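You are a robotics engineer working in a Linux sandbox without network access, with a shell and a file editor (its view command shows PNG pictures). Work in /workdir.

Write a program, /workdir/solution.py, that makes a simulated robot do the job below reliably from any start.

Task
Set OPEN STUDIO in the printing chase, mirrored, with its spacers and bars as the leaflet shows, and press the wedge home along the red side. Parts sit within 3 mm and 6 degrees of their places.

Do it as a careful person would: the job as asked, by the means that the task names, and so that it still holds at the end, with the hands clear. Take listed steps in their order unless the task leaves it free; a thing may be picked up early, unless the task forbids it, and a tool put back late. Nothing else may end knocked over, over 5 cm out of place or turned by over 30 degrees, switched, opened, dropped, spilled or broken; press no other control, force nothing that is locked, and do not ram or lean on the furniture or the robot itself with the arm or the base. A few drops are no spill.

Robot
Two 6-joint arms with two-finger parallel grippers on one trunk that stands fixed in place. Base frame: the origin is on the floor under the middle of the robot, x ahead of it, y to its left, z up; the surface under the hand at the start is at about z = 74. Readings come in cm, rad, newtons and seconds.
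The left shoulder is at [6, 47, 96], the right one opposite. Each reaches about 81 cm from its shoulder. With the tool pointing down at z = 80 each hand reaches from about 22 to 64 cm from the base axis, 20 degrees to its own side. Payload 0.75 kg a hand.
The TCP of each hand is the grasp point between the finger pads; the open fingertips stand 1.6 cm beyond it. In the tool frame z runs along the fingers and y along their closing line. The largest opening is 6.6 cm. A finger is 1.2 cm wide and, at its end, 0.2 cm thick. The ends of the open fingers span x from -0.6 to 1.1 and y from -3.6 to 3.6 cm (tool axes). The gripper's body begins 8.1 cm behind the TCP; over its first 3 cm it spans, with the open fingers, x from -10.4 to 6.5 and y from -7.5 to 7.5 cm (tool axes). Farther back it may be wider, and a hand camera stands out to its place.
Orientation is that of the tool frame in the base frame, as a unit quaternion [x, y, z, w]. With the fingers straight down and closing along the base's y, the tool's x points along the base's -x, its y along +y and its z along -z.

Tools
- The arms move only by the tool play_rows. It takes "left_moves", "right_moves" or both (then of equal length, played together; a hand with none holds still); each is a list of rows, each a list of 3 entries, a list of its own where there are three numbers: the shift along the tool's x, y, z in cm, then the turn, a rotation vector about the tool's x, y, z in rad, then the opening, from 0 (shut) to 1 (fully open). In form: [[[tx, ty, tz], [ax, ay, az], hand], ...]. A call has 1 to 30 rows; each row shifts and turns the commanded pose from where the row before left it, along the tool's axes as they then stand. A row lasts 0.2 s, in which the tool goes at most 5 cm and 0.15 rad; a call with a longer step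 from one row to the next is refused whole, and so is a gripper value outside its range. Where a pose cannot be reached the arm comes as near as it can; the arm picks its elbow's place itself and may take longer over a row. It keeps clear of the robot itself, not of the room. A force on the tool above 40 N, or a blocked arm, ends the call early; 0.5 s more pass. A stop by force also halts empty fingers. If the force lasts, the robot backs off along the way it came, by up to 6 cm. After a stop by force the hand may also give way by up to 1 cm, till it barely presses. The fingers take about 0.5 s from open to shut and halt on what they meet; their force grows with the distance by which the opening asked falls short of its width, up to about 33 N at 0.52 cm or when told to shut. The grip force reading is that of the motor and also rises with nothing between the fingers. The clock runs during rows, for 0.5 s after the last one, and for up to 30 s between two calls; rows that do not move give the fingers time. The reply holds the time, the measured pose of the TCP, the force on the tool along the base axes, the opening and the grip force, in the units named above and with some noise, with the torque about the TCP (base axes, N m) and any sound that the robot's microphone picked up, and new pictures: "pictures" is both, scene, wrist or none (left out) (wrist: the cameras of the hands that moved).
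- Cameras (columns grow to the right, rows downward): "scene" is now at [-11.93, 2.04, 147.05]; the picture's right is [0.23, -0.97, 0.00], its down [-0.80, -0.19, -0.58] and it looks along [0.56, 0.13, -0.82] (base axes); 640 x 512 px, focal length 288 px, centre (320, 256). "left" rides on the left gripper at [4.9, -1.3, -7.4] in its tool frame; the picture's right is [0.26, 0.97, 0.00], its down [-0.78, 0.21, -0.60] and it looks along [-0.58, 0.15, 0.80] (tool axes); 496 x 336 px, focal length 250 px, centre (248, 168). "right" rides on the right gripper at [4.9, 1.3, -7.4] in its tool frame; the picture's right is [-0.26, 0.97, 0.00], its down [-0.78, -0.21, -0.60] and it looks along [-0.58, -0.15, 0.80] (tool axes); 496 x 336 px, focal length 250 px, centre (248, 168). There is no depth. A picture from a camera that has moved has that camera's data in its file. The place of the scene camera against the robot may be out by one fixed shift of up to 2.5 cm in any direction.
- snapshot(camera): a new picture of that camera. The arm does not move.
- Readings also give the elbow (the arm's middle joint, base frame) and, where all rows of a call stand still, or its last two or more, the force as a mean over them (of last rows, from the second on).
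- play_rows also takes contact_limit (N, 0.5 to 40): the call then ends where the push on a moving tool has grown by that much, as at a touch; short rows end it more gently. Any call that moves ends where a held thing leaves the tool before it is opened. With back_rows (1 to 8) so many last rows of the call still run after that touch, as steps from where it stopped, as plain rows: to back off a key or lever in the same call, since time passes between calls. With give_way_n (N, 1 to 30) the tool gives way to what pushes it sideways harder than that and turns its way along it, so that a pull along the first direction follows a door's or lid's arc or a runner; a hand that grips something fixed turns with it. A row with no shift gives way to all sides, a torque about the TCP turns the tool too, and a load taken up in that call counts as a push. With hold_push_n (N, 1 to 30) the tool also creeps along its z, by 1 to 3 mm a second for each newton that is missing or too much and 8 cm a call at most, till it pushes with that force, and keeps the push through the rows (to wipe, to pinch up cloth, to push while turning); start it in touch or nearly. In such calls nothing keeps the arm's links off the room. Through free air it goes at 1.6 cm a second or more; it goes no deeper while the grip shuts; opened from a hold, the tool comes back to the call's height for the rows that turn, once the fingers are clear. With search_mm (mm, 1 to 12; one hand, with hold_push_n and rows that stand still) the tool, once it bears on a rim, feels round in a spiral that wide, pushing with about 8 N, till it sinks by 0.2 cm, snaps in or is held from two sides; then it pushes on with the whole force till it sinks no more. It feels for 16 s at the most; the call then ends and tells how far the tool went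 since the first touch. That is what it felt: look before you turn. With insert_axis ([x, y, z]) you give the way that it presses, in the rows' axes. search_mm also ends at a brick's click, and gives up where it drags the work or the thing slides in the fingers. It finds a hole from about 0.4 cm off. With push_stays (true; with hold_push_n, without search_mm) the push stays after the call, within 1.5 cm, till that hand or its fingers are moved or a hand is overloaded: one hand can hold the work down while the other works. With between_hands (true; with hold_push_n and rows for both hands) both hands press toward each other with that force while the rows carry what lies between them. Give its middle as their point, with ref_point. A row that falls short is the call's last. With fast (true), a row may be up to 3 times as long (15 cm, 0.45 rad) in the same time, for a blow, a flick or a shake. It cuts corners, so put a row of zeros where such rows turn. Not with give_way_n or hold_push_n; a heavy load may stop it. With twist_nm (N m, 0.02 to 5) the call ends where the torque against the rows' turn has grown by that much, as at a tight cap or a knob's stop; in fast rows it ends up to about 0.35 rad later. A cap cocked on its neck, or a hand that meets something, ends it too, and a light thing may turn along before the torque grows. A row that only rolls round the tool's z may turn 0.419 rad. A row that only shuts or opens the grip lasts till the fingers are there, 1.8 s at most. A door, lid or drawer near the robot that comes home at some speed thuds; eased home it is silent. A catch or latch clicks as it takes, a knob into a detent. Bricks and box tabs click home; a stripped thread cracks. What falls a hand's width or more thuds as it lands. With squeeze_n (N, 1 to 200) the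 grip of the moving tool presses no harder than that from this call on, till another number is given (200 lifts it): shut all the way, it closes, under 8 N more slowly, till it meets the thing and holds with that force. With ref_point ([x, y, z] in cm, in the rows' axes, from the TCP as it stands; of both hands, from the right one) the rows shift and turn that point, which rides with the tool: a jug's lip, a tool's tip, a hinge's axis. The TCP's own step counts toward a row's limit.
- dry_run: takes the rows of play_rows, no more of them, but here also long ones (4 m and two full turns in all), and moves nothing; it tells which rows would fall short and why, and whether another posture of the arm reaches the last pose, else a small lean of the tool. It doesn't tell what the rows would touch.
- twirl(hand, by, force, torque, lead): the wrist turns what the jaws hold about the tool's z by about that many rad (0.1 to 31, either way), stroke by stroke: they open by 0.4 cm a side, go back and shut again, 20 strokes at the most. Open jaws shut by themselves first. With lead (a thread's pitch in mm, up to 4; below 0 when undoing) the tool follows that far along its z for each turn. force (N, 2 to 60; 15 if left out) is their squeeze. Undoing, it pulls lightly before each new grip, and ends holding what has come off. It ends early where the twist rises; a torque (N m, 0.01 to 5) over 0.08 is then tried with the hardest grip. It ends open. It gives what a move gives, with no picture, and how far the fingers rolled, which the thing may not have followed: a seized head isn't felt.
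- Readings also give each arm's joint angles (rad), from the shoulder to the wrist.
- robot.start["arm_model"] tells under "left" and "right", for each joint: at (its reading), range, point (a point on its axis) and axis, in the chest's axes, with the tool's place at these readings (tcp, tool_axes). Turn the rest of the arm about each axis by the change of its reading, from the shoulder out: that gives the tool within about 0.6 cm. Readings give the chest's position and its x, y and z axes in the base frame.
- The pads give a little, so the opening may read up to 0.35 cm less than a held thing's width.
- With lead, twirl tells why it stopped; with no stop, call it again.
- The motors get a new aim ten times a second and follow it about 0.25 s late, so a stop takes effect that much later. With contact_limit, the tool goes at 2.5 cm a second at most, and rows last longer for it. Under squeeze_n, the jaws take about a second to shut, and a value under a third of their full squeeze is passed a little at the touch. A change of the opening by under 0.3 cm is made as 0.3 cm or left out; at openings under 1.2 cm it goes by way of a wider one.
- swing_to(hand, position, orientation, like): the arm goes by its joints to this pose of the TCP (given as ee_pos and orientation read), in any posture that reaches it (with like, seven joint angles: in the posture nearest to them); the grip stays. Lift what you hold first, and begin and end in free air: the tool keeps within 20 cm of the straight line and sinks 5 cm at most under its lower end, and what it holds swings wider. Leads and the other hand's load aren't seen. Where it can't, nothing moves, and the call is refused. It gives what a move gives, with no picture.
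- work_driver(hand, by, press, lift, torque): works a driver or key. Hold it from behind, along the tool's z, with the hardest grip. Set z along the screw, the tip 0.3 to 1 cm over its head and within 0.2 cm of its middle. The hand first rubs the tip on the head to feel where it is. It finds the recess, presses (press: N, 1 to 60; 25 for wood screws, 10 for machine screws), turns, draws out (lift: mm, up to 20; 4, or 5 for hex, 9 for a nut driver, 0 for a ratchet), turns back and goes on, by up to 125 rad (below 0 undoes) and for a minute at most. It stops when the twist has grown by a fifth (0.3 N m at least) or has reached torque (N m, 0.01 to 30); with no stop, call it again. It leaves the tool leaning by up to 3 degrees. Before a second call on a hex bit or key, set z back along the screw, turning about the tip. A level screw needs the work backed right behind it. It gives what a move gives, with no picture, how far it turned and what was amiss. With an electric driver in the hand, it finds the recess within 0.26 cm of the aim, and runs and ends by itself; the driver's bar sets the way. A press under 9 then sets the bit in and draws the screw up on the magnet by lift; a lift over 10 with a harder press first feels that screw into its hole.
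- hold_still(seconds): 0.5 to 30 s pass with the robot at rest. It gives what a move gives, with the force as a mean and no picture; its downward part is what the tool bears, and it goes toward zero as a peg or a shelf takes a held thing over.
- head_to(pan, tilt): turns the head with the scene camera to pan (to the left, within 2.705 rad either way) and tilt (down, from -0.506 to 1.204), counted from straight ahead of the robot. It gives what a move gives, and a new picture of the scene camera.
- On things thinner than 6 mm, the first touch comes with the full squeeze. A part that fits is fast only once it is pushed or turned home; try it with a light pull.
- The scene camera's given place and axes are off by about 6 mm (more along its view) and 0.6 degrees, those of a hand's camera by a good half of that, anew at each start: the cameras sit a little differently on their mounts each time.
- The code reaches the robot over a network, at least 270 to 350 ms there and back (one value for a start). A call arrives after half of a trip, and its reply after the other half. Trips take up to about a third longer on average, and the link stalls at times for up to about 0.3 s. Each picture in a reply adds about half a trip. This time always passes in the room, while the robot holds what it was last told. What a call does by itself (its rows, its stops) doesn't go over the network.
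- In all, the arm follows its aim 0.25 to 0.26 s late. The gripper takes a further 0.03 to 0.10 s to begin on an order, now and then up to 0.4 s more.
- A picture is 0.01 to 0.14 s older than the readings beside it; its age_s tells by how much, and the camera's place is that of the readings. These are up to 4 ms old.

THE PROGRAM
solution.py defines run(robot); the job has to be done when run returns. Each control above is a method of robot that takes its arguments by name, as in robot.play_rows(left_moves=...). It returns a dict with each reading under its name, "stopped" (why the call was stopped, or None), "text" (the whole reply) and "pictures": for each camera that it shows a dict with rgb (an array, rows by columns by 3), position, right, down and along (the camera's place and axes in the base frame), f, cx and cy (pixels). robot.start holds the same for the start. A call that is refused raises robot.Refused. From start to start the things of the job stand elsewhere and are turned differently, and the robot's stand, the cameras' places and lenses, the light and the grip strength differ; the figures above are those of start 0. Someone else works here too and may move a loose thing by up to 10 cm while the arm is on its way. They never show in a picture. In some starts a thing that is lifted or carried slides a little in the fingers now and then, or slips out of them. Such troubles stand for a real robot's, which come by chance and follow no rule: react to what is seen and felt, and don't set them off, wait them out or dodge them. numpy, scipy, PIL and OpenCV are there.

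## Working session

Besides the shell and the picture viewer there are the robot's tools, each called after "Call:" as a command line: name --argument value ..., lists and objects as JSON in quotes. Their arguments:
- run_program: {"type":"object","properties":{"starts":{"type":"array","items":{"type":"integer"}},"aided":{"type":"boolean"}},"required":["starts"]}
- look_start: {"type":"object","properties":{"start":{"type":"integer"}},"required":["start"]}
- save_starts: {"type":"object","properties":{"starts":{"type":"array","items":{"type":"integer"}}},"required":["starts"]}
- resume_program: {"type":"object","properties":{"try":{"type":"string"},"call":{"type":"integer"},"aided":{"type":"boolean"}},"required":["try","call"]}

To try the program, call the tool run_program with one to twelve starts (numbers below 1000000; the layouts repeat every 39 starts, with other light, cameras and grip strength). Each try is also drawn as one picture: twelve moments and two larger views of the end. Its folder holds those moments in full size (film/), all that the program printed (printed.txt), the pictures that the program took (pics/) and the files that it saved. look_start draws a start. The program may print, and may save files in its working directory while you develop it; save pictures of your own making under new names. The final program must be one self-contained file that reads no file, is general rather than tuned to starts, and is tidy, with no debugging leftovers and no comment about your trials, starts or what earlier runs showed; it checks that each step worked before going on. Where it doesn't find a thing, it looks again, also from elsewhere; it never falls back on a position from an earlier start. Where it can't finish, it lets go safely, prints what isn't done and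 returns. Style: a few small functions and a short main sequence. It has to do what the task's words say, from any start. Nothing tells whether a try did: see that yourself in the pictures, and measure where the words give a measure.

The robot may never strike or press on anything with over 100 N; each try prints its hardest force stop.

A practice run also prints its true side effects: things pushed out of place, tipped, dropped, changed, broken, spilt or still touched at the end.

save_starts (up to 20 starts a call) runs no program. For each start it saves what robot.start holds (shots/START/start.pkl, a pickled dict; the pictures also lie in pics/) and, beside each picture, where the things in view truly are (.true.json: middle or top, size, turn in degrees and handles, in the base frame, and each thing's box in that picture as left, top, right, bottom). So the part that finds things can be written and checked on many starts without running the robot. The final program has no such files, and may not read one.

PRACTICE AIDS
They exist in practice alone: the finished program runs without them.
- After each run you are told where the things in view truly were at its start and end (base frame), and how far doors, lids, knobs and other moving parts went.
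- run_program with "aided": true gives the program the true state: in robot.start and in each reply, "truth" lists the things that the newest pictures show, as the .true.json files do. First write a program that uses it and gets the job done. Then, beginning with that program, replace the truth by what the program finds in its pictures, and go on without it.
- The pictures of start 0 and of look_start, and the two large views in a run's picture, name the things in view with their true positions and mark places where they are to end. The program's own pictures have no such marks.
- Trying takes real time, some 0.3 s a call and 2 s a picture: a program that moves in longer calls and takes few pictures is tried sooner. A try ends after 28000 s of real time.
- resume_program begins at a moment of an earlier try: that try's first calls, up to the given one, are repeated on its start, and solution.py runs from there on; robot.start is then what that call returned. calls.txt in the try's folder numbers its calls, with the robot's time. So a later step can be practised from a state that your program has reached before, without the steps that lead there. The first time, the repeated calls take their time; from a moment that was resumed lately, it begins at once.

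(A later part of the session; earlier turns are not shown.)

Call:
run_program --starts '[79,80,81,84,92,95,101,102,104,110,111,115]' --aided true

```text
start 79: the program ran to its end; ended at 1736 s after 744 calls; force stops 0; side effects: none; picture: runs/044_start79/film.png
truly, at the start (base frame, cm): printing chase middle [52.2, 14.0, 74.8], turned -90.0 degrees; metal spacer middle [46.2, -1.7, 75.6], turned 0.0 degrees; letter o block middle [55.9, 37.0, 76.0], turned -90.0 degrees; letter p block middle [50.6, 25.5, 76.0], turned 92.0 degrees; letter e block middle [66.7, 41.9, 75.2], turned 27.0 degrees; letter n block middle [43.7, 51.7, 75.2], turned -68.0 degrees; metal spacer middle [41.0, -13.1, 74.8], turned -35.0 degrees; spacing bar middle [58.4, -5.7, 75.6], turned -90.0 degrees; letter s block middle [33.1, 30.4, 75.2], turned -123.0 degrees; letter t block middle [55.9, 26.8, 76.0], turned -90.0 degrees; letter u block middle [42.7, 29.6, 75.2], turned -23.0 degrees; letter d block middle [55.9, 45.4, 76.0], turned -90.0 degrees; letter i block middle [55.9, 33.6, 76.0], turned -90.0 degrees; letter o block middle [48.5, 30.5, 76.0], turned -90.0 degrees; spacing bar middle [54.3, -5.7, 75.6], turned -90.0 degrees; locking wedge middle [45.0, -7.3, 75.5], turned -179.0 degrees
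truly, at the end (base frame, cm): printing chase middle [51.9, 14.1, 74.8], turned -89.0 degrees; metal spacer middle [56.0, 8.2, 75.2], turned -89.0 degrees; letter o block middle [56.0, 10.5, 75.6], turned 91.0 degrees; letter p block middle [56.0, 13.0, 75.6], turned -89.0 degrees; letter e block middle [55.9, 15.3, 75.6], turned -89.0 degrees; letter n block middle [55.9, 17.8, 75.6], turned 91.0 degrees; metal spacer middle [55.9, 20.1, 75.2], turned 91.0 degrees; spacing bar middle [48.3, 14.0, 75.2], turned 91.0 degrees; letter s block middle [50.9, 8.3, 75.6], turned 91.0 degrees; letter t block middle [50.9, 10.6, 75.6], turned -89.0 degrees; letter u block middle [50.9, 13.0, 75.6], turned -89.0 degrees; letter d block middle [50.8, 15.5, 75.6], turned -89.0 degrees; letter i block middle [50.8, 17.5, 75.6], turned 91.0 degrees; letter o block middle [50.8, 19.5, 75.6], turned 91.0 degrees; spacing bar middle [53.4, 14.0, 75.2], turned -89.0 degrees; locking wedge middle [46.8, 14.0, 75.8], turned -89.0 degrees
 113 !trouble the left hand has met something 
 607 !trouble the right hand has met something 
 657 !earlier wedge#19 0 [-0.7  -0.22  0.61  0.02  0.09 -0.  ]
 664 !cut short stopped in row 4 (left hand): the held thing left the tool; the commanded pose is now the meas
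 664 !trouble the left arm was stopped: stopped in row 4 (left hand): the held thing left the tool; the comman
 664 !dropped wedge#19 (31.63,14.28,79.83 y-90.5 t7.6)
calls 745 pics 121 real 1962s cpu 133s clock 1736

start 80: the program ran to its end; ended at 1480 s after 659 calls; force stops 0; side effects: none; picture: runs/044_start80/film.png
truly, at the start (base frame, cm): printing chase middle [52.2, 4.0, 74.8], turned -90.0 degrees; metal spacer middle [46.2, -11.7, 75.6], turned 0.0 degrees; letter o block middle [55.9, 27.0, 76.0], turned -90.0 degrees; letter p block middle [37.0, 15.8, 75.2], turned 28.0 degrees; letter e block middle [66.2, 31.1, 75.2], turned 36.0 degrees; letter n block middle [35.1, 39.7, 75.2], turned -86.0 degrees; metal spacer middle [40.3, -22.6, 74.8], turned 0.0 degrees; spacing bar middle [58.4, -15.7, 75.6], turned -90.0 degrees; letter s block middle [32.9, 23.1, 75.2], turned -141.0 degrees; letter t block middle [55.9, 16.8, 76.0], turned -90.0 degrees; letter u block middle [48.5, 24.2, 76.0], turned -90.0 degrees; letter d block middle [54.9, 41.7, 75.2], turned 147.0 degrees; letter i block middle [61.3, 31.2, 75.6], turned -102.0 degrees; letter o block middle [50.5, 19.7, 76.0], turned 171.0 degrees; spacing bar middle [54.1, -25.5, 75.5], turned 89.0 degrees; locking wedge middle [50.3, -15.7, 76.1], turned -90.0 degrees
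truly, at the end (base frame, cm): printing chase middle [51.6, 4.2, 74.8], turned -90.0 degrees; metal spacer middle [55.6, 10.2, 75.2], turned -90.0 degrees; letter o block middle [55.7, 0.5, 75.6], turned -90.0 degrees; letter p block middle [55.6, 3.1, 75.6], turned -90.0 degrees; letter e block middle [55.6, 5.3, 75.6], turned -90.0 degrees; letter n block middle [55.6, 7.8, 75.6], turned 90.0 degrees; metal spacer middle [55.7, -1.8, 75.2], turned 90.0 degrees; spacing bar middle [48.0, 4.2, 75.2], turned -90.0 degrees; letter s block middle [50.6, -1.5, 75.6], turned 90.0 degrees; letter t block middle [50.6, 0.7, 75.6], turned -90.0 degrees; letter u block middle [50.5, 3.1, 75.6], turned -90.0 degrees; letter d block middle [50.5, 5.7, 75.6], turned -90.0 degrees; letter i block middle [50.5, 7.6, 75.6], turned 90.0 degrees; letter o block middle [50.5, 9.6, 75.6], turned -90.0 degrees; spacing bar middle [53.1, 4.2, 75.2], turned 90.0 degrees; locking wedge middle [46.4, 4.2, 75.8], turned -90.0 degrees
  90 !trouble the spacer is not where it was 
 371 !resync [-0.    0.02 -0.    0.   -0.    0.  ]
calls 660 pics 116 real 1725s cpu 124s clock 1480

start 81: the program ran to its end; ended at 1557 s after 682 calls; force stops 0; side effects: none; picture: runs/044_start81/film.png
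truly, at the start (base frame, cm): printing chase middle [52.2, -6.0, 74.8], turned -90.0 degrees; metal spacer middle [42.2, -22.9, 74.9], turned -157.0 degrees; letter o block middle [67.0, 21.1, 75.2], turned -150.0 degrees; letter p block middle [48.5, 6.9, 76.0], turned -90.0 degrees; letter e block middle [55.9, 16.3, 76.0], turned 57.0 degrees; letter n block middle [35.1, 22.7, 75.2], turned -59.0 degrees; metal spacer middle [45.7, -26.9, 75.6], turned -98.0 degrees; spacing bar middle [58.4, -25.7, 75.6], turned -90.0 degrees; letter s block middle [33.8, 13.2, 75.2], turned 13.0 degrees; letter t block middle [55.9, 6.8, 76.0], turned -90.0 degrees; letter u block middle [48.5, 14.2, 76.0], turned -90.0 degrees; letter d block middle [38.6, 31.7, 75.2], turned -148.0 degrees; letter i block middle [61.5, 22.5, 75.2], turned 45.0 degrees; letter o block middle [48.5, 10.5, 76.0], turned -90.0 degrees; spacing bar middle [54.3, -25.7, 75.6], turned -90.0 degrees; locking wedge middle [50.3, -25.7, 76.1], turned -90.0 degrees
truly, at the end (base frame, cm): printing chase middle [51.4, -6.4, 74.8], turned -91.0 degrees; metal spacer middle [55.5, -0.5, 75.2], turned -90.0 degrees; letter o block middle [50.4, -1.0, 75.6], turned 90.0 degrees; letter p block middle [55.4, -7.6, 75.6], turned -90.0 degrees; letter e block middle [55.5, -5.3, 75.6], turned -90.0 degrees; letter n block middle [55.5, -2.9, 75.6], turned 90.0 degrees; metal spacer middle [55.4, -12.4, 75.2], turned 90.0 degrees; spacing bar middle [47.8, -6.3, 75.2], turned 90.0 degrees; letter s block middle [50.3, -12.1, 75.6], turned 90.0 degrees; letter t block middle [50.3, -9.9, 75.6], turned -90.0 degrees; letter u block middle [50.3, -7.5, 75.6], turned -90.0 degrees; letter d block middle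 [50.4, -4.9, 75.6], turned -90.0 degrees; letter i block middle [50.4, -3.0, 75.6], turned 90.0 degrees; letter o block middle [55.4, -10.1, 75.6], turned -90.0 degrees; spacing bar middle [52.9, -6.5, 75.2], turned -90.0 degrees; locking wedge middle [46.3, -6.4, 75.8], turned 90.0 degrees
calls 683 pics 118 real 1869s cpu 117s clock 1557

start 84: the program ran to its end; ended at 1495 s after 679 calls; force stops 0; side effects: none; picture: runs/044_start84/film.png
truly, at the start (base frame, cm): printing chase middle [52.3, -1.0, 74.8], turned -88.0 degrees; metal spacer middle [46.2, -16.7, 75.6], turned 0.0 degrees; letter o block middle [66.9, 26.1, 75.2], turned 10.0 degrees; letter p block middle [38.7, -0.2, 75.2], turned 128.0 degrees; letter e block middle [58.4, 16.2, 76.0], turned 17.0 degrees; letter n block middle [45.7, 38.8, 75.2], turned -55.0 degrees; metal spacer middle [42.9, -28.7, 75.2], turned 82.0 degrees; spacing bar middle [58.4, -20.7, 75.6], turned -90.0 degrees; letter s block middle [38.9, 15.1, 75.2], turned -29.0 degrees; letter t block middle [55.9, 11.8, 76.0], turned -90.0 degrees; letter u block middle [48.5, 19.2, 76.0], turned -90.0 degrees; letter d block middle [52.2, 35.8, 75.2], turned -23.0 degrees; letter i block middle [61.6, 23.4, 75.2], turned 35.0 degrees; letter o block middle [48.5, 15.5, 76.0], turned -90.0 degrees; spacing bar middle [54.3, -20.7, 75.6], turned -90.0 degrees; locking wedge middle [50.3, -20.7, 76.1], turned -90.0 degrees
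truly, at the end (base frame, cm): printing chase middle [51.9, -0.4, 74.8], turned -88.0 degrees; metal spacer middle [56.2, -6.2, 75.2], turned -88.0 degrees; letter o block middle [50.6, 4.9, 75.6], turned -88.0 degrees; letter p block middle [56.0, -1.4, 75.6], turned -88.0 degrees; letter e block middle [55.9, 0.8, 75.6], turned -88.0 degrees; letter n block middle [55.8, 3.2, 75.6], turned 92.0 degrees; metal spacer middle [55.7, 5.7, 75.2], turned 92.0 degrees; spacing bar middle [48.3, -0.5, 75.2], turned -88.0 degrees; letter s block middle [51.1, -6.2, 75.6], turned 92.0 degrees; letter t block middle [51.0, -4.0, 75.6], turned -88.0 degrees; letter u block middle [50.9, -1.6, 75.6], turned -88.0 degrees; letter d block middle [50.8, 1.0, 75.6], turned -88.0 degrees; letter i block middle [50.7, 2.9, 75.6], turned -88.0 degrees; letter o block middle [56.1, -4.0, 75.6], turned -88.0 degrees; spacing bar middle [53.4, -0.4, 75.2], turned -88.0 degrees; locking wedge middle [46.7, -0.6, 75.8], turned 92.0 degrees
calls 680 pics 116 real 1750s cpu 128s clock 1495

start 92: the program ran to its end; ended at 1589 s after 677 calls; force stops 0; side effects: none; picture: runs/044_start92/film.png
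truly, at the start (base frame, cm): printing chase middle [52.2, -6.0, 74.8], turned -90.0 degrees; metal spacer middle [46.2, -17.3, 75.6], turned -112.0 degrees; letter o block middle [55.9, 17.0, 76.0], turned -90.0 degrees; letter p block middle [40.3, 7.5, 75.2], turned 82.0 degrees; letter e block middle [65.5, 20.5, 75.2], turned -94.0 degrees; letter n block middle [39.2, 29.0, 75.2], turned 56.0 degrees; metal spacer middle [43.1, -26.8, 75.3], turned 38.0 degrees; spacing bar middle [58.4, -25.7, 75.6], turned -90.0 degrees; letter s block middle [48.5, 21.7, 76.0], turned -90.0 degrees; letter t block middle [55.9, 6.9, 76.0], turned -90.0 degrees; letter u block middle [43.0, 13.5, 75.6], turned -123.0 degrees; letter d block middle [56.4, 33.8, 75.2], turned 16.0 degrees; letter i block middle [60.6, 21.0, 75.2], turned -173.0 degrees; letter o block middle [50.7, 11.6, 76.0], turned -2.0 degrees; spacing bar middle [54.3, -25.7, 75.6], turned -90.0 degrees; locking wedge middle [50.3, -25.7, 76.1], turned -90.0 degrees
truly, at the end (base frame, cm): printing chase middle [51.8, -6.5, 74.8], turned -90.0 degrees; metal spacer middle [55.9, -12.4, 75.2], turned 90.0 degrees; letter o block middle [55.8, -10.2, 75.6], turned -90.0 degrees; letter p block middle [55.8, -7.6, 75.6], turned -90.0 degrees; letter e block middle [55.8, -5.4, 75.6], turned -90.0 degrees; letter n block middle [55.8, -2.9, 75.6], turned -90.0 degrees; metal spacer middle [55.8, -0.5, 75.2], turned -90.0 degrees; spacing bar middle [48.2, -6.4, 75.2], turned 90.0 degrees; letter s block middle [50.8, -12.2, 75.6], turned -90.0 degrees; letter t block middle [50.7, -10.0, 75.6], turned -90.0 degrees; letter u block middle [50.7, -7.6, 75.6], turned -90.0 degrees; letter d block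 middle [50.7, -5.0, 75.6], turned -90.0 degrees; letter i block middle [50.7, -3.1, 75.6], turned 90.0 degrees; letter o block middle [50.7, -1.1, 75.6], turned -90.0 degrees; spacing bar middle [53.3, -6.5, 75.2], turned 90.0 degrees; locking wedge middle [46.6, -6.5, 75.8], turned 90.0 degrees
 136 !trouble the O is not where it was 
 290 !trouble the spacer lies otherwise than it seemed 
calls 678 pics 112 real 1823s cpu 111s clock 1589

start 95: the program ran to its end; ended at 1603 s after 664 calls; force stops 0; side effects: none; picture: runs/044_start95/film.png
truly, at the start (base frame, cm): printing chase middle [52.2, 4.0, 74.8], turned -90.0 degrees; metal spacer middle [46.2, -11.7, 75.6], turned 0.0 degrees; letter o block middle [55.9, 27.0, 76.0], turned -90.0 degrees; letter p block middle [37.5, 4.2, 75.2], turned 56.0 degrees; letter e block middle [62.8, 32.0, 75.2], turned 40.0 degrees; letter n block middle [48.6, 42.3, 75.2], turned 173.0 degrees; metal spacer middle [43.6, -22.9, 75.3], turned 139.0 degrees; spacing bar middle [58.4, -15.7, 75.6], turned -90.0 degrees; letter s block middle [39.1, 19.1, 75.2], turned -81.0 degrees; letter t block middle [54.9, 20.5, 76.0], turned 73.0 degrees; letter u block middle [48.5, 24.2, 76.0], turned -90.0 degrees; letter d block middle [42.8, 44.5, 75.2], turned -48.0 degrees; letter i block middle [67.0, 29.8, 75.2], turned 178.0 degrees; letter o block middle [48.5, 20.5, 76.0], turned -90.0 degrees; spacing bar middle [53.9, -19.4, 75.6], turned 90.0 degrees; locking wedge middle [50.3, -15.7, 76.1], turned -90.0 degrees
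truly, at the end (base frame, cm): printing chase middle [51.5, 4.0, 74.8], turned -90.0 degrees; metal spacer middle [55.6, 10.0, 75.2], turned -90.0 degrees; letter o block middle [50.5, 9.5, 75.6], turned 90.0 degrees; letter p block middle [55.6, 2.9, 75.6], turned -90.0 degrees; letter e block middle [55.6, 5.2, 75.6], turned -90.0 degrees; letter n block middle [55.6, 7.6, 75.6], turned -90.0 degrees; metal spacer middle [55.6, -1.9, 75.2], turned 90.0 degrees; spacing bar middle [47.9, 4.1, 75.2], turned -90.0 degrees; letter s block middle [50.5, -1.7, 75.6], turned 90.0 degrees; letter t block middle [50.5, 0.6, 75.6], turned -90.0 degrees; letter u block middle [50.5, 3.0, 75.6], turned -90.0 degrees; letter d block middle [50.5, 5.5, 75.6], turned -90.0 degrees; letter i block middle [50.5, 7.5, 75.6], turned 90.0 degrees; letter o block middle [55.6, 0.4, 75.6], turned 90.0 degrees; spacing bar middle [53.0, 4.1, 75.2], turned 90.0 degrees; locking wedge middle [46.4, 4.0, 75.8], turned -90.0 degrees
 489 !trouble the left arm finds no clear way 
calls 665 pics 120 real 1842s cpu 139s clock 1602

start 101: the program ran to its end; ended at 179 s after 59 calls; force stops 0; side effects: none; picture: runs/044_start101/film.png
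truly, at the start (base frame, cm): printing chase middle [42.2, 14.0, 74.8], turned -90.0 degrees; metal spacer middle [36.2, -1.7, 75.6], turned 0.0 degrees; letter o block middle [45.9, 37.0, 76.0], turned -90.0 degrees; letter p block middle [26.8, 15.8, 75.2], turned 139.0 degrees; letter e block middle [45.9, 30.5, 76.0], turned -90.0 degrees; letter n block middle [39.0, 48.1, 75.7], turned -22.0 degrees; metal spacer middle [38.9, -11.0, 75.6], turned -115.0 degrees; spacing bar middle [48.4, -5.7, 75.6], turned -90.0 degrees; letter s block middle [22.7, 39.8, 75.2], turned -51.0 degrees; letter t block middle [45.9, 26.8, 76.0], turned -90.0 degrees; letter u block middle [38.5, 34.2, 76.0], turned -90.0 degrees; letter d block middle [44.4, 54.3, 75.2], turned 165.0 degrees; letter i block middle [52.4, 43.4, 75.2], turned -6.0 degrees; letter o block middle [38.5, 30.5, 76.0], turned -90.0 degrees; spacing bar middle [44.3, -5.7, 75.6], turned -90.0 degrees; locking wedge middle [32.4, -7.1, 74.7], turned 95.0 degrees
truly, at the end (base frame, cm): printing chase middle [42.2, 14.0, 74.8], turned -90.0 degrees; metal spacer middle [36.2, -1.7, 75.6], turned 0.0 degrees; letter o block middle [45.9, 37.0, 76.0], turned -90.0 degrees; letter p block middle [26.8, 15.8, 75.2], turned 139.0 degrees; letter e block middle [45.9, 30.5, 76.0], turned -90.0 degrees; letter n block middle [39.0, 48.1, 75.7], turned -22.0 degrees; metal spacer middle [38.9, -11.0, 75.6], turned -115.0 degrees; spacing bar middle [48.4, -5.7, 75.6], turned -90.0 degrees; letter s block middle [22.7, 39.8, 75.2], turned -51.0 degrees; letter t block middle [45.9, 26.8, 76.0], turned -90.0 degrees; letter u block middle [38.5, 34.2, 76.0], turned -90.0 degrees; letter d block middle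 [44.4, 54.3, 75.2], turned 165.0 degrees; letter i block middle [52.4, 43.4, 75.2], turned -6.0 degrees; letter o block middle [38.5, 30.5, 76.0], turned -90.0 degrees; spacing bar middle [44.3, -5.7, 75.6], turned -90.0 degrees; locking wedge middle [32.4, -7.1, 74.7], turned 95.0 degrees
  22 !trouble the left hand does not find the chase 
  58 !failed Traceback (most recent call last):
  File "solution.py", line 2273, in run
    work(world)
    ~~
Not done: could not find the things (the left hand does not find the chase).
calls 60 pics 30 real 172s cpu 17s clock 178

start 102: the program ran to its end; ended at 1650 s after 701 calls; force stops 0; side effects: none; picture: runs/044_start102/film.png
truly, at the start (base frame, cm): printing chase middle [52.1, -6.3, 74.8], turned -88.0 degrees; metal spacer middle [46.7, -20.1, 75.6], turned -17.0 degrees; letter o block middle [56.2, 14.4, 76.0], turned -30.0 degrees; letter p block middle [39.0, 4.0, 75.2], turned 28.0 degrees; letter e block middle [61.0, 18.6, 75.2], turned -180.0 degrees; letter n block middle [40.3, 24.6, 75.2], turned -109.0 degrees; metal spacer middle [45.1, -26.5, 75.6], turned -95.0 degrees; spacing bar middle [58.4, -25.7, 75.6], turned -90.0 degrees; letter s block middle [48.5, 21.7, 76.0], turned -90.0 degrees; letter t block middle [55.9, 6.9, 76.0], turned -90.0 degrees; letter u block middle [48.5, 14.2, 76.0], turned -90.0 degrees; letter d block middle [40.9, 34.0, 75.2], turned -45.0 degrees; letter i block middle [65.3, 21.4, 75.2], turned 65.0 degrees; letter o block middle [42.2, 13.6, 75.2], turned -22.0 degrees; spacing bar middle [54.3, -25.7, 75.6], turned -90.0 degrees; locking wedge middle [50.3, -25.7, 76.1], turned -90.0 degrees
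truly, at the end (base frame, cm): printing chase middle [51.5, -5.9, 74.8], turned -88.0 degrees; metal spacer middle [55.4, 0.2, 75.2], turned -88.0 degrees; letter o block middle [55.7, -9.5, 75.6], turned 92.0 degrees; letter p block middle [55.6, -6.9, 75.6], turned -88.0 degrees; letter e block middle [55.5, -4.7, 75.6], turned -88.0 degrees; letter n block middle [55.5, -2.2, 75.6], turned 92.0 degrees; metal spacer middle [55.7, -11.7, 75.2], turned 92.0 degrees; spacing bar middle [47.9, -6.0, 75.2], turned 92.0 degrees; letter s block middle [50.6, -11.7, 75.6], turned -88.0 degrees; letter t block middle [50.6, -9.4, 75.6], turned -88.0 degrees; letter u block middle [50.5, -7.0, 75.6], turned -88.0 degrees; letter d block middle [50.4, -4.5, 75.6], turned -88.0 degrees; letter i block middle [50.4, -2.5, 75.6], turned -88.0 degrees; letter o block middle [50.3, -0.5, 75.6], turned 92.0 degrees; spacing bar middle [53.0, -5.8, 75.2], turned 92.0 degrees; locking wedge middle [46.4, -6.1, 75.8], turned 92.0 degrees
 150 !trouble the left hand has met something 
calls 702 pics 119 real 1877s cpu 117s clock 1650

start 104: the program ran to its end; ended at 1477 s after 659 calls; force stops 0; side effects: none; picture: runs/044_start104/film.png
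truly, at the start (base frame, cm): printing chase middle [52.2, 4.0, 74.8], turned -90.0 degrees; metal spacer middle [46.2, -11.7, 75.6], turned 0.0 degrees; letter o block middle [63.5, 33.4, 75.2], turned 93.0 degrees; letter p block middle [48.5, 16.9, 76.0], turned -90.0 degrees; letter e block middle [55.9, 20.5, 76.0], turned -90.0 degrees; letter n block middle [52.2, 43.7, 75.2], turned 105.0 degrees; metal spacer middle [42.2, -21.1, 74.9], turned 163.0 degrees; spacing bar middle [58.4, -15.7, 75.6], turned -90.0 degrees; letter s block middle [48.5, 31.7, 76.0], turned -90.0 degrees; letter t block middle [55.9, 16.8, 76.0], turned -90.0 degrees; letter u block middle [48.5, 24.2, 76.0], turned -90.0 degrees; letter d block middle [40.5, 35.8, 75.2], turned -111.0 degrees; letter i block middle [62.9, 28.6, 75.2], turned 178.0 degrees; letter o block middle [42.1, 23.5, 75.2], turned -23.0 degrees; spacing bar middle [54.3, -15.7, 75.6], turned -90.0 degrees; locking wedge middle [50.3, -15.7, 76.1], turned -90.0 degrees
truly, at the end (base frame, cm): printing chase middle [51.7, 4.6, 74.8], turned -90.0 degrees; metal spacer middle [55.8, -1.3, 75.2], turned 90.0 degrees; letter o block middle [50.7, 10.0, 75.6], turned -90.0 degrees; letter p block middle [55.8, 3.5, 75.6], turned -90.0 degrees; letter e block middle [55.8, 5.8, 75.6], turned -90.0 degrees; letter n block middle [55.8, 8.2, 75.6], turned -90.0 degrees; metal spacer middle [55.8, 10.6, 75.2], turned 90.0 degrees; spacing bar middle [48.1, 4.7, 75.2], turned -90.0 degrees; letter s block middle [50.7, -1.1, 75.6], turned 90.0 degrees; letter t block middle [50.7, 1.1, 75.6], turned -90.0 degrees; letter u block middle [50.7, 3.5, 75.6], turned -90.0 degrees; letter d block middle [50.7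, 6.1, 75.6], turned -90.0 degrees; letter i block middle [50.7, 8.0, 75.6], turned 90.0 degrees; letter o block middle [55.8, 1.0, 75.6], turned 90.0 degrees; spacing bar middle [53.2, 4.6, 75.2], turned -90.0 degrees; locking wedge middle [46.6, 4.6, 75.8], turned -90.0 degrees
 390 !trouble the U is not where it was 
calls 660 pics 103 real 1704s cpu 111s clock 1477

start 110: the program ran to its end; ended at 1569 s after 700 calls; force stops 0; side effects: none; picture: runs/044_start110/film.png
truly, at the start (base frame, cm): printing chase middle [52.2, 4.0, 74.8], turned -90.0 degrees; metal spacer middle [48.6, -9.7, 75.6], turned 119.0 degrees; letter o block middle [55.9, 27.0, 76.0], turned -90.0 degrees; letter p block middle [48.5, 16.9, 76.0], turned -90.0 degrees; letter e block middle [61.9, 28.3, 75.2], turned 7.0 degrees; letter n block middle [49.9, 38.8, 75.6], turned -12.0 degrees; metal spacer middle [42.0, -23.5, 74.8], turned 41.0 degrees; spacing bar middle [58.4, -15.7, 75.6], turned -90.0 degrees; letter s block middle [34.6, 21.8, 75.2], turned -159.0 degrees; letter t block middle [55.9, 16.8, 76.0], turned -90.0 degrees; letter u block middle [48.5, 24.2, 76.0], turned -90.0 degrees; letter d block middle [39.7, 42.5, 75.2], turned 85.0 degrees; letter i block middle [65.6, 32.9, 75.2], turned 112.0 degrees; letter o block middle [48.5, 20.5, 76.0], turned -90.0 degrees; spacing bar middle [54.3, -15.7, 75.6], turned -90.0 degrees; locking wedge middle [39.6, -19.1, 75.2], turned 2.0 degrees
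truly, at the end (base frame, cm): printing chase middle [51.4, 4.1, 74.8], turned -90.0 degrees; metal spacer middle [55.5, -1.8, 75.2], turned 90.0 degrees; letter o block middle [50.3, 9.5, 75.6], turned 90.0 degrees; letter p block middle [55.4, 3.0, 75.6], turned -90.0 degrees; letter e block middle [55.4, 5.3, 75.6], turned -90.0 degrees; letter n block middle [55.4, 7.7, 75.6], turned 90.0 degrees; metal spacer middle [55.4, 10.1, 75.2], turned 90.0 degrees; spacing bar middle [47.8, 4.1, 75.2], turned -90.0 degrees; letter s block middle [50.3, -1.6, 75.6], turned 90.0 degrees; letter t block middle [50.3, 0.6, 75.6], turned -90.0 degrees; letter u block middle [50.3, 3.0, 75.6], turned -90.0 degrees; letter d block middle [50.3, 5.6, 75.6], turned -90.0 degrees; letter i block middle [50.3, 7.5, 75.6], turned 90.0 degrees; letter o block middle [55.4, 0.5, 75.6], turned -90.0 degrees; spacing bar middle [52.9, 4.1, 75.2], turned -90.0 degrees; locking wedge middle [46.2, 4.1, 75.8], turned -90.0 degrees
 113 !trouble the right hand has met something 
 198 !trouble the P is not where it was 
 601 !cut short stopped in row 11 (right hand): the held thing left the tool; the commanded pose is now the me
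 601 !trouble the right arm was stopped: stopped in row 11 (right hand): the held thing left the tool; the com
 601 !dropped wedge#21 (35.15,-17.01,78.94 y-36.7 t85.5)
 603 !resync [-0.   -0.01 -0.02 -0.    0.01  0.01]
calls 701 pics 113 real 1804s cpu 122s clock 1569

start 111: the program ran to its end; ended at 1827 s after 751 calls; force stops 0; side effects: fo wedge is still touched; picture: runs/044_start111/film.png
truly, at the start (base frame, cm): printing chase middle [42.2, -1.5, 74.8], turned -92.0 degrees; metal spacer middle [33.7, -16.7, 75.4], turned -87.0 degrees; letter o block middle [45.4, 20.4, 76.0], turned 117.0 degrees; letter p block middle [38.5, 11.9, 76.0], turned -90.0 degrees; letter e block middle [43.8, 13.1, 76.0], turned -167.0 degrees; letter n block middle [40.6, 36.4, 75.2], turned -6.0 degrees; metal spacer middle [30.9, -23.5, 74.8], turned 49.0 degrees; spacing bar middle [48.4, -20.7, 75.6], turned -90.0 degrees; letter s block middle [38.5, 26.7, 76.0], turned -90.0 degrees; letter t block middle [51.2, 24.1, 75.2], turned -171.0 degrees; letter u block middle [38.7, 16.4, 76.0], turned 57.0 degrees; letter d block middle [32.1, 37.0, 75.2], turned -55.0 degrees; letter i block middle [55.8, 23.5, 75.2], turned -178.0 degrees; letter o block middle [32.7, 16.1, 75.6], turned -38.0 degrees; spacing bar middle [44.3, -20.7, 75.6], turned -90.0 degrees; locking wedge middle [40.9, -27.1, 75.5], turned -95.0 degrees
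truly, at the end (base frame, cm): printing chase middle [38.0, -2.1, 74.8], turned -95.0 degrees; metal spacer middle [42.6, 3.4, 75.2], turned 85.0 degrees; letter o block middle [37.5, 3.4, 75.6], turned -94.0 degrees; letter p block middle [42.1, -3.6, 75.6], turned -95.0 degrees; letter e block middle [42.3, -1.3, 75.6], turned -95.0 degrees; letter n block middle [42.4, 1.1, 75.6], turned 85.0 degrees; metal spacer middle [41.7, -8.3, 75.2], turned -95.0 degrees; spacing bar middle [34.4, -1.7, 75.2], turned -94.0 degrees; letter s block middle [36.5, -7.7, 75.6], turned 85.0 degrees; letter t block middle [36.8, -5.5, 75.6], turned -95.0 degrees; letter u block middle [37.0, -3.1, 75.6], turned -95.0 degrees; letter d block middle [37.2, -0.6, 75.6], turned -94.0 degrees; letter i block middle [37.1, 1.4, 75.6], turned 86.0 degrees; letter o block middle [41.9, -6.1, 75.6], turned 85.0 degrees; spacing bar middle [39.6, -2.2, 75.2], turned 86.0 degrees; locking wedge middle [28.3, -17.8, 78.2], turned 25.0 degrees
 220 !trouble the spacer is not where it was 
 439 !trouble the I does not sit in the fingers as it should 
 749 !trouble no room for the fingers beside the wedge 
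 751 !trouble the right arm finds no clear way 
 751 !failed Traceback (most recent call last):
  File "solution.py", line 2273, in run
    work(world)
    ~~
Not done: could not set the wedge, part 15 of 15 (the right arm finds no clear way).
 751 !failed Traceback (most recent call last):
  File "solution.py", line 2273, in run
    work(world)
    ~~
Not done: could not push the chase back (the right arm finds no clear way).
 751 !failed Traceback (most recent call last):
  File "solution.py", line 2273, in run
    work(world)
    ~~
Not done: could not move the hands clear (the right arm finds no clear way).
calls 752 pics 139 real 2282s cpu 455s clock 1827

start 115: the program ran to its end; ended at 1434 s after 610 calls; force stops 0; side effects: none; picture: runs/044_start115/film.png
truly, at the start (base frame, cm): printing chase middle [42.2, 9.0, 74.8], turned -90.0 degrees; metal spacer middle [39.5, -6.0, 75.6], turned -15.0 degrees; letter o block middle [53.2, 36.2, 75.2], turned -174.0 degrees; letter p block middle [29.3, 22.3, 75.2], turned 38.0 degrees; letter e block middle [45.9, 25.5, 76.0], turned -90.0 degrees; letter n block middle [33.0, 39.2, 75.6], turned 16.0 degrees; metal spacer middle [36.2, -11.6, 75.6], turned 175.0 degrees; spacing bar middle [48.4, -10.7, 75.6], turned -90.0 degrees; letter s block middle [27.7, 34.1, 75.2], turned 148.0 degrees; letter t block middle [47.8, 32.0, 76.0], turned 88.0 degrees; letter u block middle [38.5, 29.2, 76.0], turned -90.0 degrees; letter d block middle [43.5, 48.4, 75.2], turned -79.0 degrees; letter i block middle [45.9, 28.6, 76.0], turned -90.0 degrees; letter o block middle [32.6, 33.3, 75.5], turned 68.0 degrees; spacing bar middle [44.3, -10.7, 75.6], turned -90.0 degrees; locking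 wedge middle [41.2, -16.4, 75.5], turned 88.0 degrees
truly, at the end (base frame, cm): printing chase middle [41.9, 9.0, 74.8], turned -89.0 degrees; metal spacer middle [46.0, 3.1, 75.2], turned -89.0 degrees; letter o block middle [40.8, 14.4, 75.6], turned 91.0 degrees; letter p block middle [46.0, 8.0, 75.6], turned -89.0 degrees; letter e block middle [46.0, 10.2, 75.6], turned -89.0 degrees; letter n block middle [45.9, 12.7, 75.6], turned 91.0 degrees; metal spacer middle [45.9, 15.0, 75.2], turned 91.0 degrees; spacing bar middle [43.4, 9.0, 75.2], turned -89.0 degrees; letter s block middle [40.9, 3.3, 75.6], turned -89.0 degrees; letter t block middle [40.9, 5.5, 75.6], turned -89.0 degrees; letter u block middle [40.9, 7.9, 75.6], turned -89.0 degrees; letter d block middle [40.9, 10.5, 75.6], turned -89.0 degrees; letter i block middle [40.8, 12.4, 75.6], turned 91.0 degrees; letter o block middle [46.0, 5.4, 75.6], turned 91.0 degrees; spacing bar middle [38.3, 8.9, 75.2], turned 91.0 degrees; locking wedge middle [36.8, 8.9, 75.8], turned -89.0 degrees
 331 !trouble the S is not where it was 
 527 !trouble the wedge lies otherwise than it seemed 
calls 611 pics 105 real 1654s cpu 115s clock 1434
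```

```bash
cd /workdir && cat runs/044_start101/log.txt | cut -c1-200 | head -120; cat src/p6_survey.py
```

```text
   6 unfit chase [s0.45 n144 (34.80,-6.20,75.67 y-90.3 t5.0)] 0.61
   6 unfit chase [s0.52 n170 (38.69,-6.19,75.54 y-90.3 t4.8)] 0.61
   6 unfit chase [s0.31 n131 (33.89,-8.14,75.16 y1.2 t2.1)] 0.41
  10 unfit chase [s0.38 n209 (36.42,-5.57,77.23 y-83.9 t9.9)] 0.50
  10 unfit chase [s0.47 n202 (37.60,-6.74,76.23 y5.8 t5.7)] 0.50
  10 unfit chase [s0.42 n214 (37.39,-4.91,76.90 y4.5 t11.3)] 0.44
  12 unfit chase [s0.48 n188 (40.10,-5.90,74.93 y-90.1 t4.9)] 0.58
  12 unfit chase [s0.37 n123 (34.77,-5.91,75.13 y-89.8 t2.8)] 0.55
  12 unfit chase [s0.38 n109 (32.38,-5.23,77.79 y-0.7 t5.6)] 0.52
  16 unfit chase [s0.66 n70 (45.91,28.38,74.35 y77.2 t8.5)] 0.67
  16 unfit chase [s0.56 n77 (50.50,32.30,74.57 y-125.0 t2.6)] 0.34
  16 found chase [s0.34 n82 (90.04,-1.68,74.27 y-126.3 t24.4)] 0.34
  20 found chase [s0.44 n255 (37.75,-7.23,75.17 y-176.1 t6.6)] 0.39
  20 found chase [s0.34 n259 (37.12,-5.93,76.11 y-90.8 t7.0)] 0.29
  20 found chase [s0.25 n248 (34.32,-4.88,74.99 y-0.5 t3.3)] 0.23
  22 unfit chase [s0.48 n64 (38.46,-8.34,75.20 y8.5 t7.7)] 0.54
  22 unfit chase [s0.37 n64 (25.02,-10.48,74.55 y6.0 t5.0)] 0.49
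  22 unfit chase [s0.40 n66 (37.79,-9.39,75.28 y100.7 t5.8)] 0.47
  22 !trouble the left hand does not find the chase 
  24 unfit chase [s0.45 n145 (35.29,-6.13,75.68 y-90.3 t4.8)] 0.47
  24 unfit chase [s0.47 n168 (38.70,-6.20,75.40 y-90.6 t5.3)] 0.44
  28 unfit chase [s0.43 n211 (37.46,-5.50,76.97 y6.0 t2.6)] 0.49
  28 unfit chase [s0.45 n214 (37.40,-5.02,77.07 y5.4 t4.1)] 0.48
  28 unfit chase [s0.41 n207 (36.73,-6.39,74.22 y-84.8 t6.2)] 0.47
  30 unfit chase [s0.45 n132 (35.50,-5.88,74.86 y-89.9 t1.9)] 0.61
  30 unfit chase [s0.50 n188 (40.05,-5.88,74.86 y-89.9 t5.1)] 0.56
  30 unfit chase [s0.52 n153 (36.46,-5.38,78.53 y0.4 t3.9)] 0.42
  34 unfit chase [s0.69 n41 (46.23,29.62,74.59 y72.8 t12.2)] 0.65
  34 unfit chase [s0.63 n30 (49.03,34.12,74.19 y59.9 t4.1)] 0.39
  34 found chase [s0.23 n101 (90.90,-1.29,75.55 y53.0 t13.2)] 0.14
  38 found chase [s0.42 n256 (37.62,-7.13,75.48 y-175.3 t6.1)] 0.38
  38 found chase [s0.33 n261 (37.02,-5.93,76.24 y-90.7 t6.7)] 0.30
  38 found chase [s0.27 n244 (34.20,-4.88,75.27 y-1.1 t3.6)] 0.24
  40 unfit chase [s0.61 n68 (38.52,-8.88,74.29 y7.5 t5.4)] 0.57
  40 unfit chase [s0.34 n63 (24.95,-10.11,74.72 y6.2 t4.7)] 0.50
  40 unfit chase [s0.40 n84 (37.33,-7.44,74.31 y97.6 t9.5)] 0.44
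  40 !trouble the left hand does not find the chase 
  42 unfit chase [s0.47 n145 (35.32,-6.17,75.62 y-90.2 t5.0)] 0.49
  46 unfit chase [s0.44 n205 (36.85,-6.53,73.81 y-84.8 t5.9)] 0.50
  46 unfit chase [s0.44 n213 (37.35,-5.02,77.38 y6.2 t4.4)] 0.49
  46 unfit chase [s0.35 n210 (37.60,-4.99,75.41 y4.7 t8.4)] 0.39
  48 unfit chase [s0.50 n189 (40.13,-5.92,74.89 y-90.0 t5.2)] 0.56
  48 unfit chase [s0.38 n125 (34.80,-5.90,74.81 y-90.1 t2.8)] 0.54
  52 unfit chase [s0.60 n76 (45.66,27.15,74.70 y77.3 t11.6)] 0.67
  52 unfit chase [s0.62 n77 (50.25,32.11,75.01 y-124.4 t2.0)] 0.39
  52 found chase [s0.26 n98 (90.95,-1.91,75.13 y-127.3 t16.1)] 0.21
  56 found chase [s0.45 n255 (38.31,-6.00,74.70 y-90.5 t3.7)] 0.45
  56 found chase [s0.38 n254 (37.62,-7.20,75.26 y-175.4 t7.7)] 0.36
  56 found chase [s0.27 n242 (34.15,-4.90,75.08 y-0.8 t2.8)] 0.23
  58 unfit chase [s0.48 n65 (38.44,-8.49,74.77 y8.2 t6.9)] 0.52
  58 unfit chase [s0.41 n87 (38.52,-5.99,75.13 y-82.4 t8.5)] 0.50
  58 unfit chase [s0.34 n63 (24.91,-10.29,74.75 y5.9 t5.5)] 0.48
  58 !trouble the left hand does not find the chase 
  58 !failed Traceback (most recent call last):
  File "solution.py", line 2273, in run
    work(world)
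    ~~~~^^^^^^^
  File "solution.py", line 2251, in fill_chase
    persist("find the things", 3, survey, world)
    ~~~~~~~^^^^^^^^^^^^^^^^^^^^^^^^^^^^^^^^^^^^^
  File "solution.py", line 1962, in persist
    raise Trouble(f"could not {aim} ({cause})")
<run_path>.Trouble: could not find the things (the left hand does not find the chase)



# ---------------------------------------------------------------- finding the things

TOPPLED = [turn(axis, angle) for axis in (Y, X) for angle in (np.pi / 2, -np.pi / 2)] + [turn(Y, np.pi)]


def look(world, point, distance, bearing=(-0.3, 0, 1), hands=None):
    """Have the nearest hand that can do so take a picture of a point; gives the hand and the picture."""
    point = np.array(point, float)
    for hand in hands or sorted(world.hands, key=lambda hand: norm(point - shoulder(hand.side)) - 12 * hand.out):
        pose = hand.aim(point, distance, np.array(bearing, float))
        if pose is not None:
            hand.make_way()
            hand.opening = 0 if hand.held else OPENING
            try:
                hand.travel(pose)
            except NoWay:
                continue
            return hand, hand.see()
    return None, None


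def scan(hand, picture, centre, kinds, toppled=False):
    """Take in all things of the given kinds that show round a point of a picture."""
    world = hand.world
    if any(kind in LETTER_WIDTH for kind in kinds):
        world.discover(hand, picture, spot_letters(picture, centre, 16))
    for kind in kinds:
        rests = TOPPLED * toppled if kind in LETTER_WIDTH else [UPRIGHT]
        rests = rests + {"wedge": TOPPLED[2:3], "spacer": TOPPLED[2:3] * toppled}.get(kind, [])
        for rest in rests * (world.lacks(kind) or kind in FLAT_KINDS):
            world.discover(hand, picture, spot_boxes(picture, kind, rest, centre, 26 if kind in FLAT_KINDS else 18))


def follow_forme(world, picture, around):
    """Find a chase that is too full to show its outline by the letters that are set in it."""
    spots, letters = spot_letters(picture, around, 16), [thing for thing in world.forme if thing.kind in LETTERS]

    def on_table(pose):
        return shift(*pose[:2, 3], 0) @ turn(Z, heading(pose))

    def support(motion):
        return sum(kind == thing.kind and norm(apply(motion, thing.position)[:2] - pose[:2, 3]) < 1.2
                   for _, kind, pose in spots for thing in letters)
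    motions = [on_table(pose @ flip) @ inv(on_table(thing.pose))
               for _, kind, pose in spots for thing in letters if kind == thing.kind for flip in thing.shape.alike]
    motion = max(motions, key=support, default=None)
    if motions and support(motion) >= max(3, len(letters) / 2):
        world.slide_chase(motion @ world.chase.pose, 1)


def find_chase(world, hand, around):
    """Find the chase from high up, so that this hand learns where it is in relation to it."""
    for offset in sorted(grid((0, -9, 7), (0, -12, 12), (0,)), key=norm):
        _, picture = look(world, around + offset, 36, (-0.45, -0.1 * hand.side, 1), [hand])
        if picture and not world.shown("chase"):
            follow_forme(world, picture, around + offset)
            scan(hand, picture, around + offset, ["chase"])
            world.observe(hand, picture)
        if picture and world.shown("chase"):
            hand.oriented = True
            return world.chase
    raise Trouble(f"the {hand.name} hand does not find the chase")


def inspect(world, thing, bearing):
    """Look closely at a doubtful find; at a fallen letter from the side that shows its face or its foot."""
    thing.inspected, side = True, thing.pose[:3, 2] * (1, 1, 0)
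    look(world, thing.position, 12 + 1.5 * thing.shape.radius, Z - side * np.sign(side[0]) if thing.fallen else bearing)


def search(world, kinds, around):
    """Look over the table, from a place outward and from several sides, till none of the kinds is lacking."""
    for thing in world.things:      # what is lacking may have been taken for another letter
        if thing.kind in LETTER_WIDTH:
            thing.detail = min(thing.detail, 8)
    sweeps = (((0, 0), (-0.3, 0, 1)), ((6, 6), (-0.1, 0.5, 1)), ((0, 6), (-0.1, -0.5, 1)), ((6, 0), (0.2, 0, 1)))
    stations = [(norm(point - around) + 14 * k, point, bearing, k > 0) for k, (offset, bearing) in enumerate(sweeps)
                for point in world.home[:3, 3] + grid(range(-17, 15, 10), range(-36, 48, 12), (0,)) + (*offset, 0)]
    stations = [(0, around, (-0.3, 0, 1), False)] + sorted(stations, key=lambda station: station[0])
    for _, point, bearing, toppled in stations[:60]:
        hand, picture = look(world, point, 24, bearing)
        if picture:
            scan(hand, picture, point, kinds, toppled or sum(world.lacks(kind) for kind in kinds) == 1)
        for thing in world.things[:]:
            if thing.kind in kinds and world.lacks(thing.kind) and not (thing.sure or thing.misses or thing.inspected):
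                inspect(world, thing, bearing)
        if not any(world.lacks(kind) for kind in kinds):
            return
    raise Trouble("not found: " + ", ".join(kind for kind in kinds if world.lacks(kind)))


def survey(world):
    """Find the chase with both hands, then the boards beside it and everything that goes into it."""
    for hand in world.hands:
        if not hand.mounts:
            hand.see()
    for hand, board, kinds in zip(world.hands, BOARDS, (LETTERS, PARTS)):
        known = world.all("chase")
        chase = find_chase(world, hand, known[0].position if known else np.array([49, 8, TABLE]))
        if not world.all("leaflet"):
            behind = shift(chase.position + (15, 0, 14)) @ turn(Z, -np.pi / 2)
            world.add("leaflet", behind, [2.5, 2.5, 0.01, 0.001, 0.001, 0.04])
        middle = chase.position - 21 * hand.side * Y
        for point, distance in ((middle - 2 * X, 34), (chase.position, 24), (middle - 2 * X, 27)):
            _, picture = look(world, point, distance, (-0.45, -0.2 * hand.side, 1), [hand])
            if picture and not any(thing.sure for thing in world.all(board)):
                scan(hand, picture, middle, [board])
        world.home = chase.pose
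        search(world, kinds, middle)
    world.home = world.chase.pose
    return True
```

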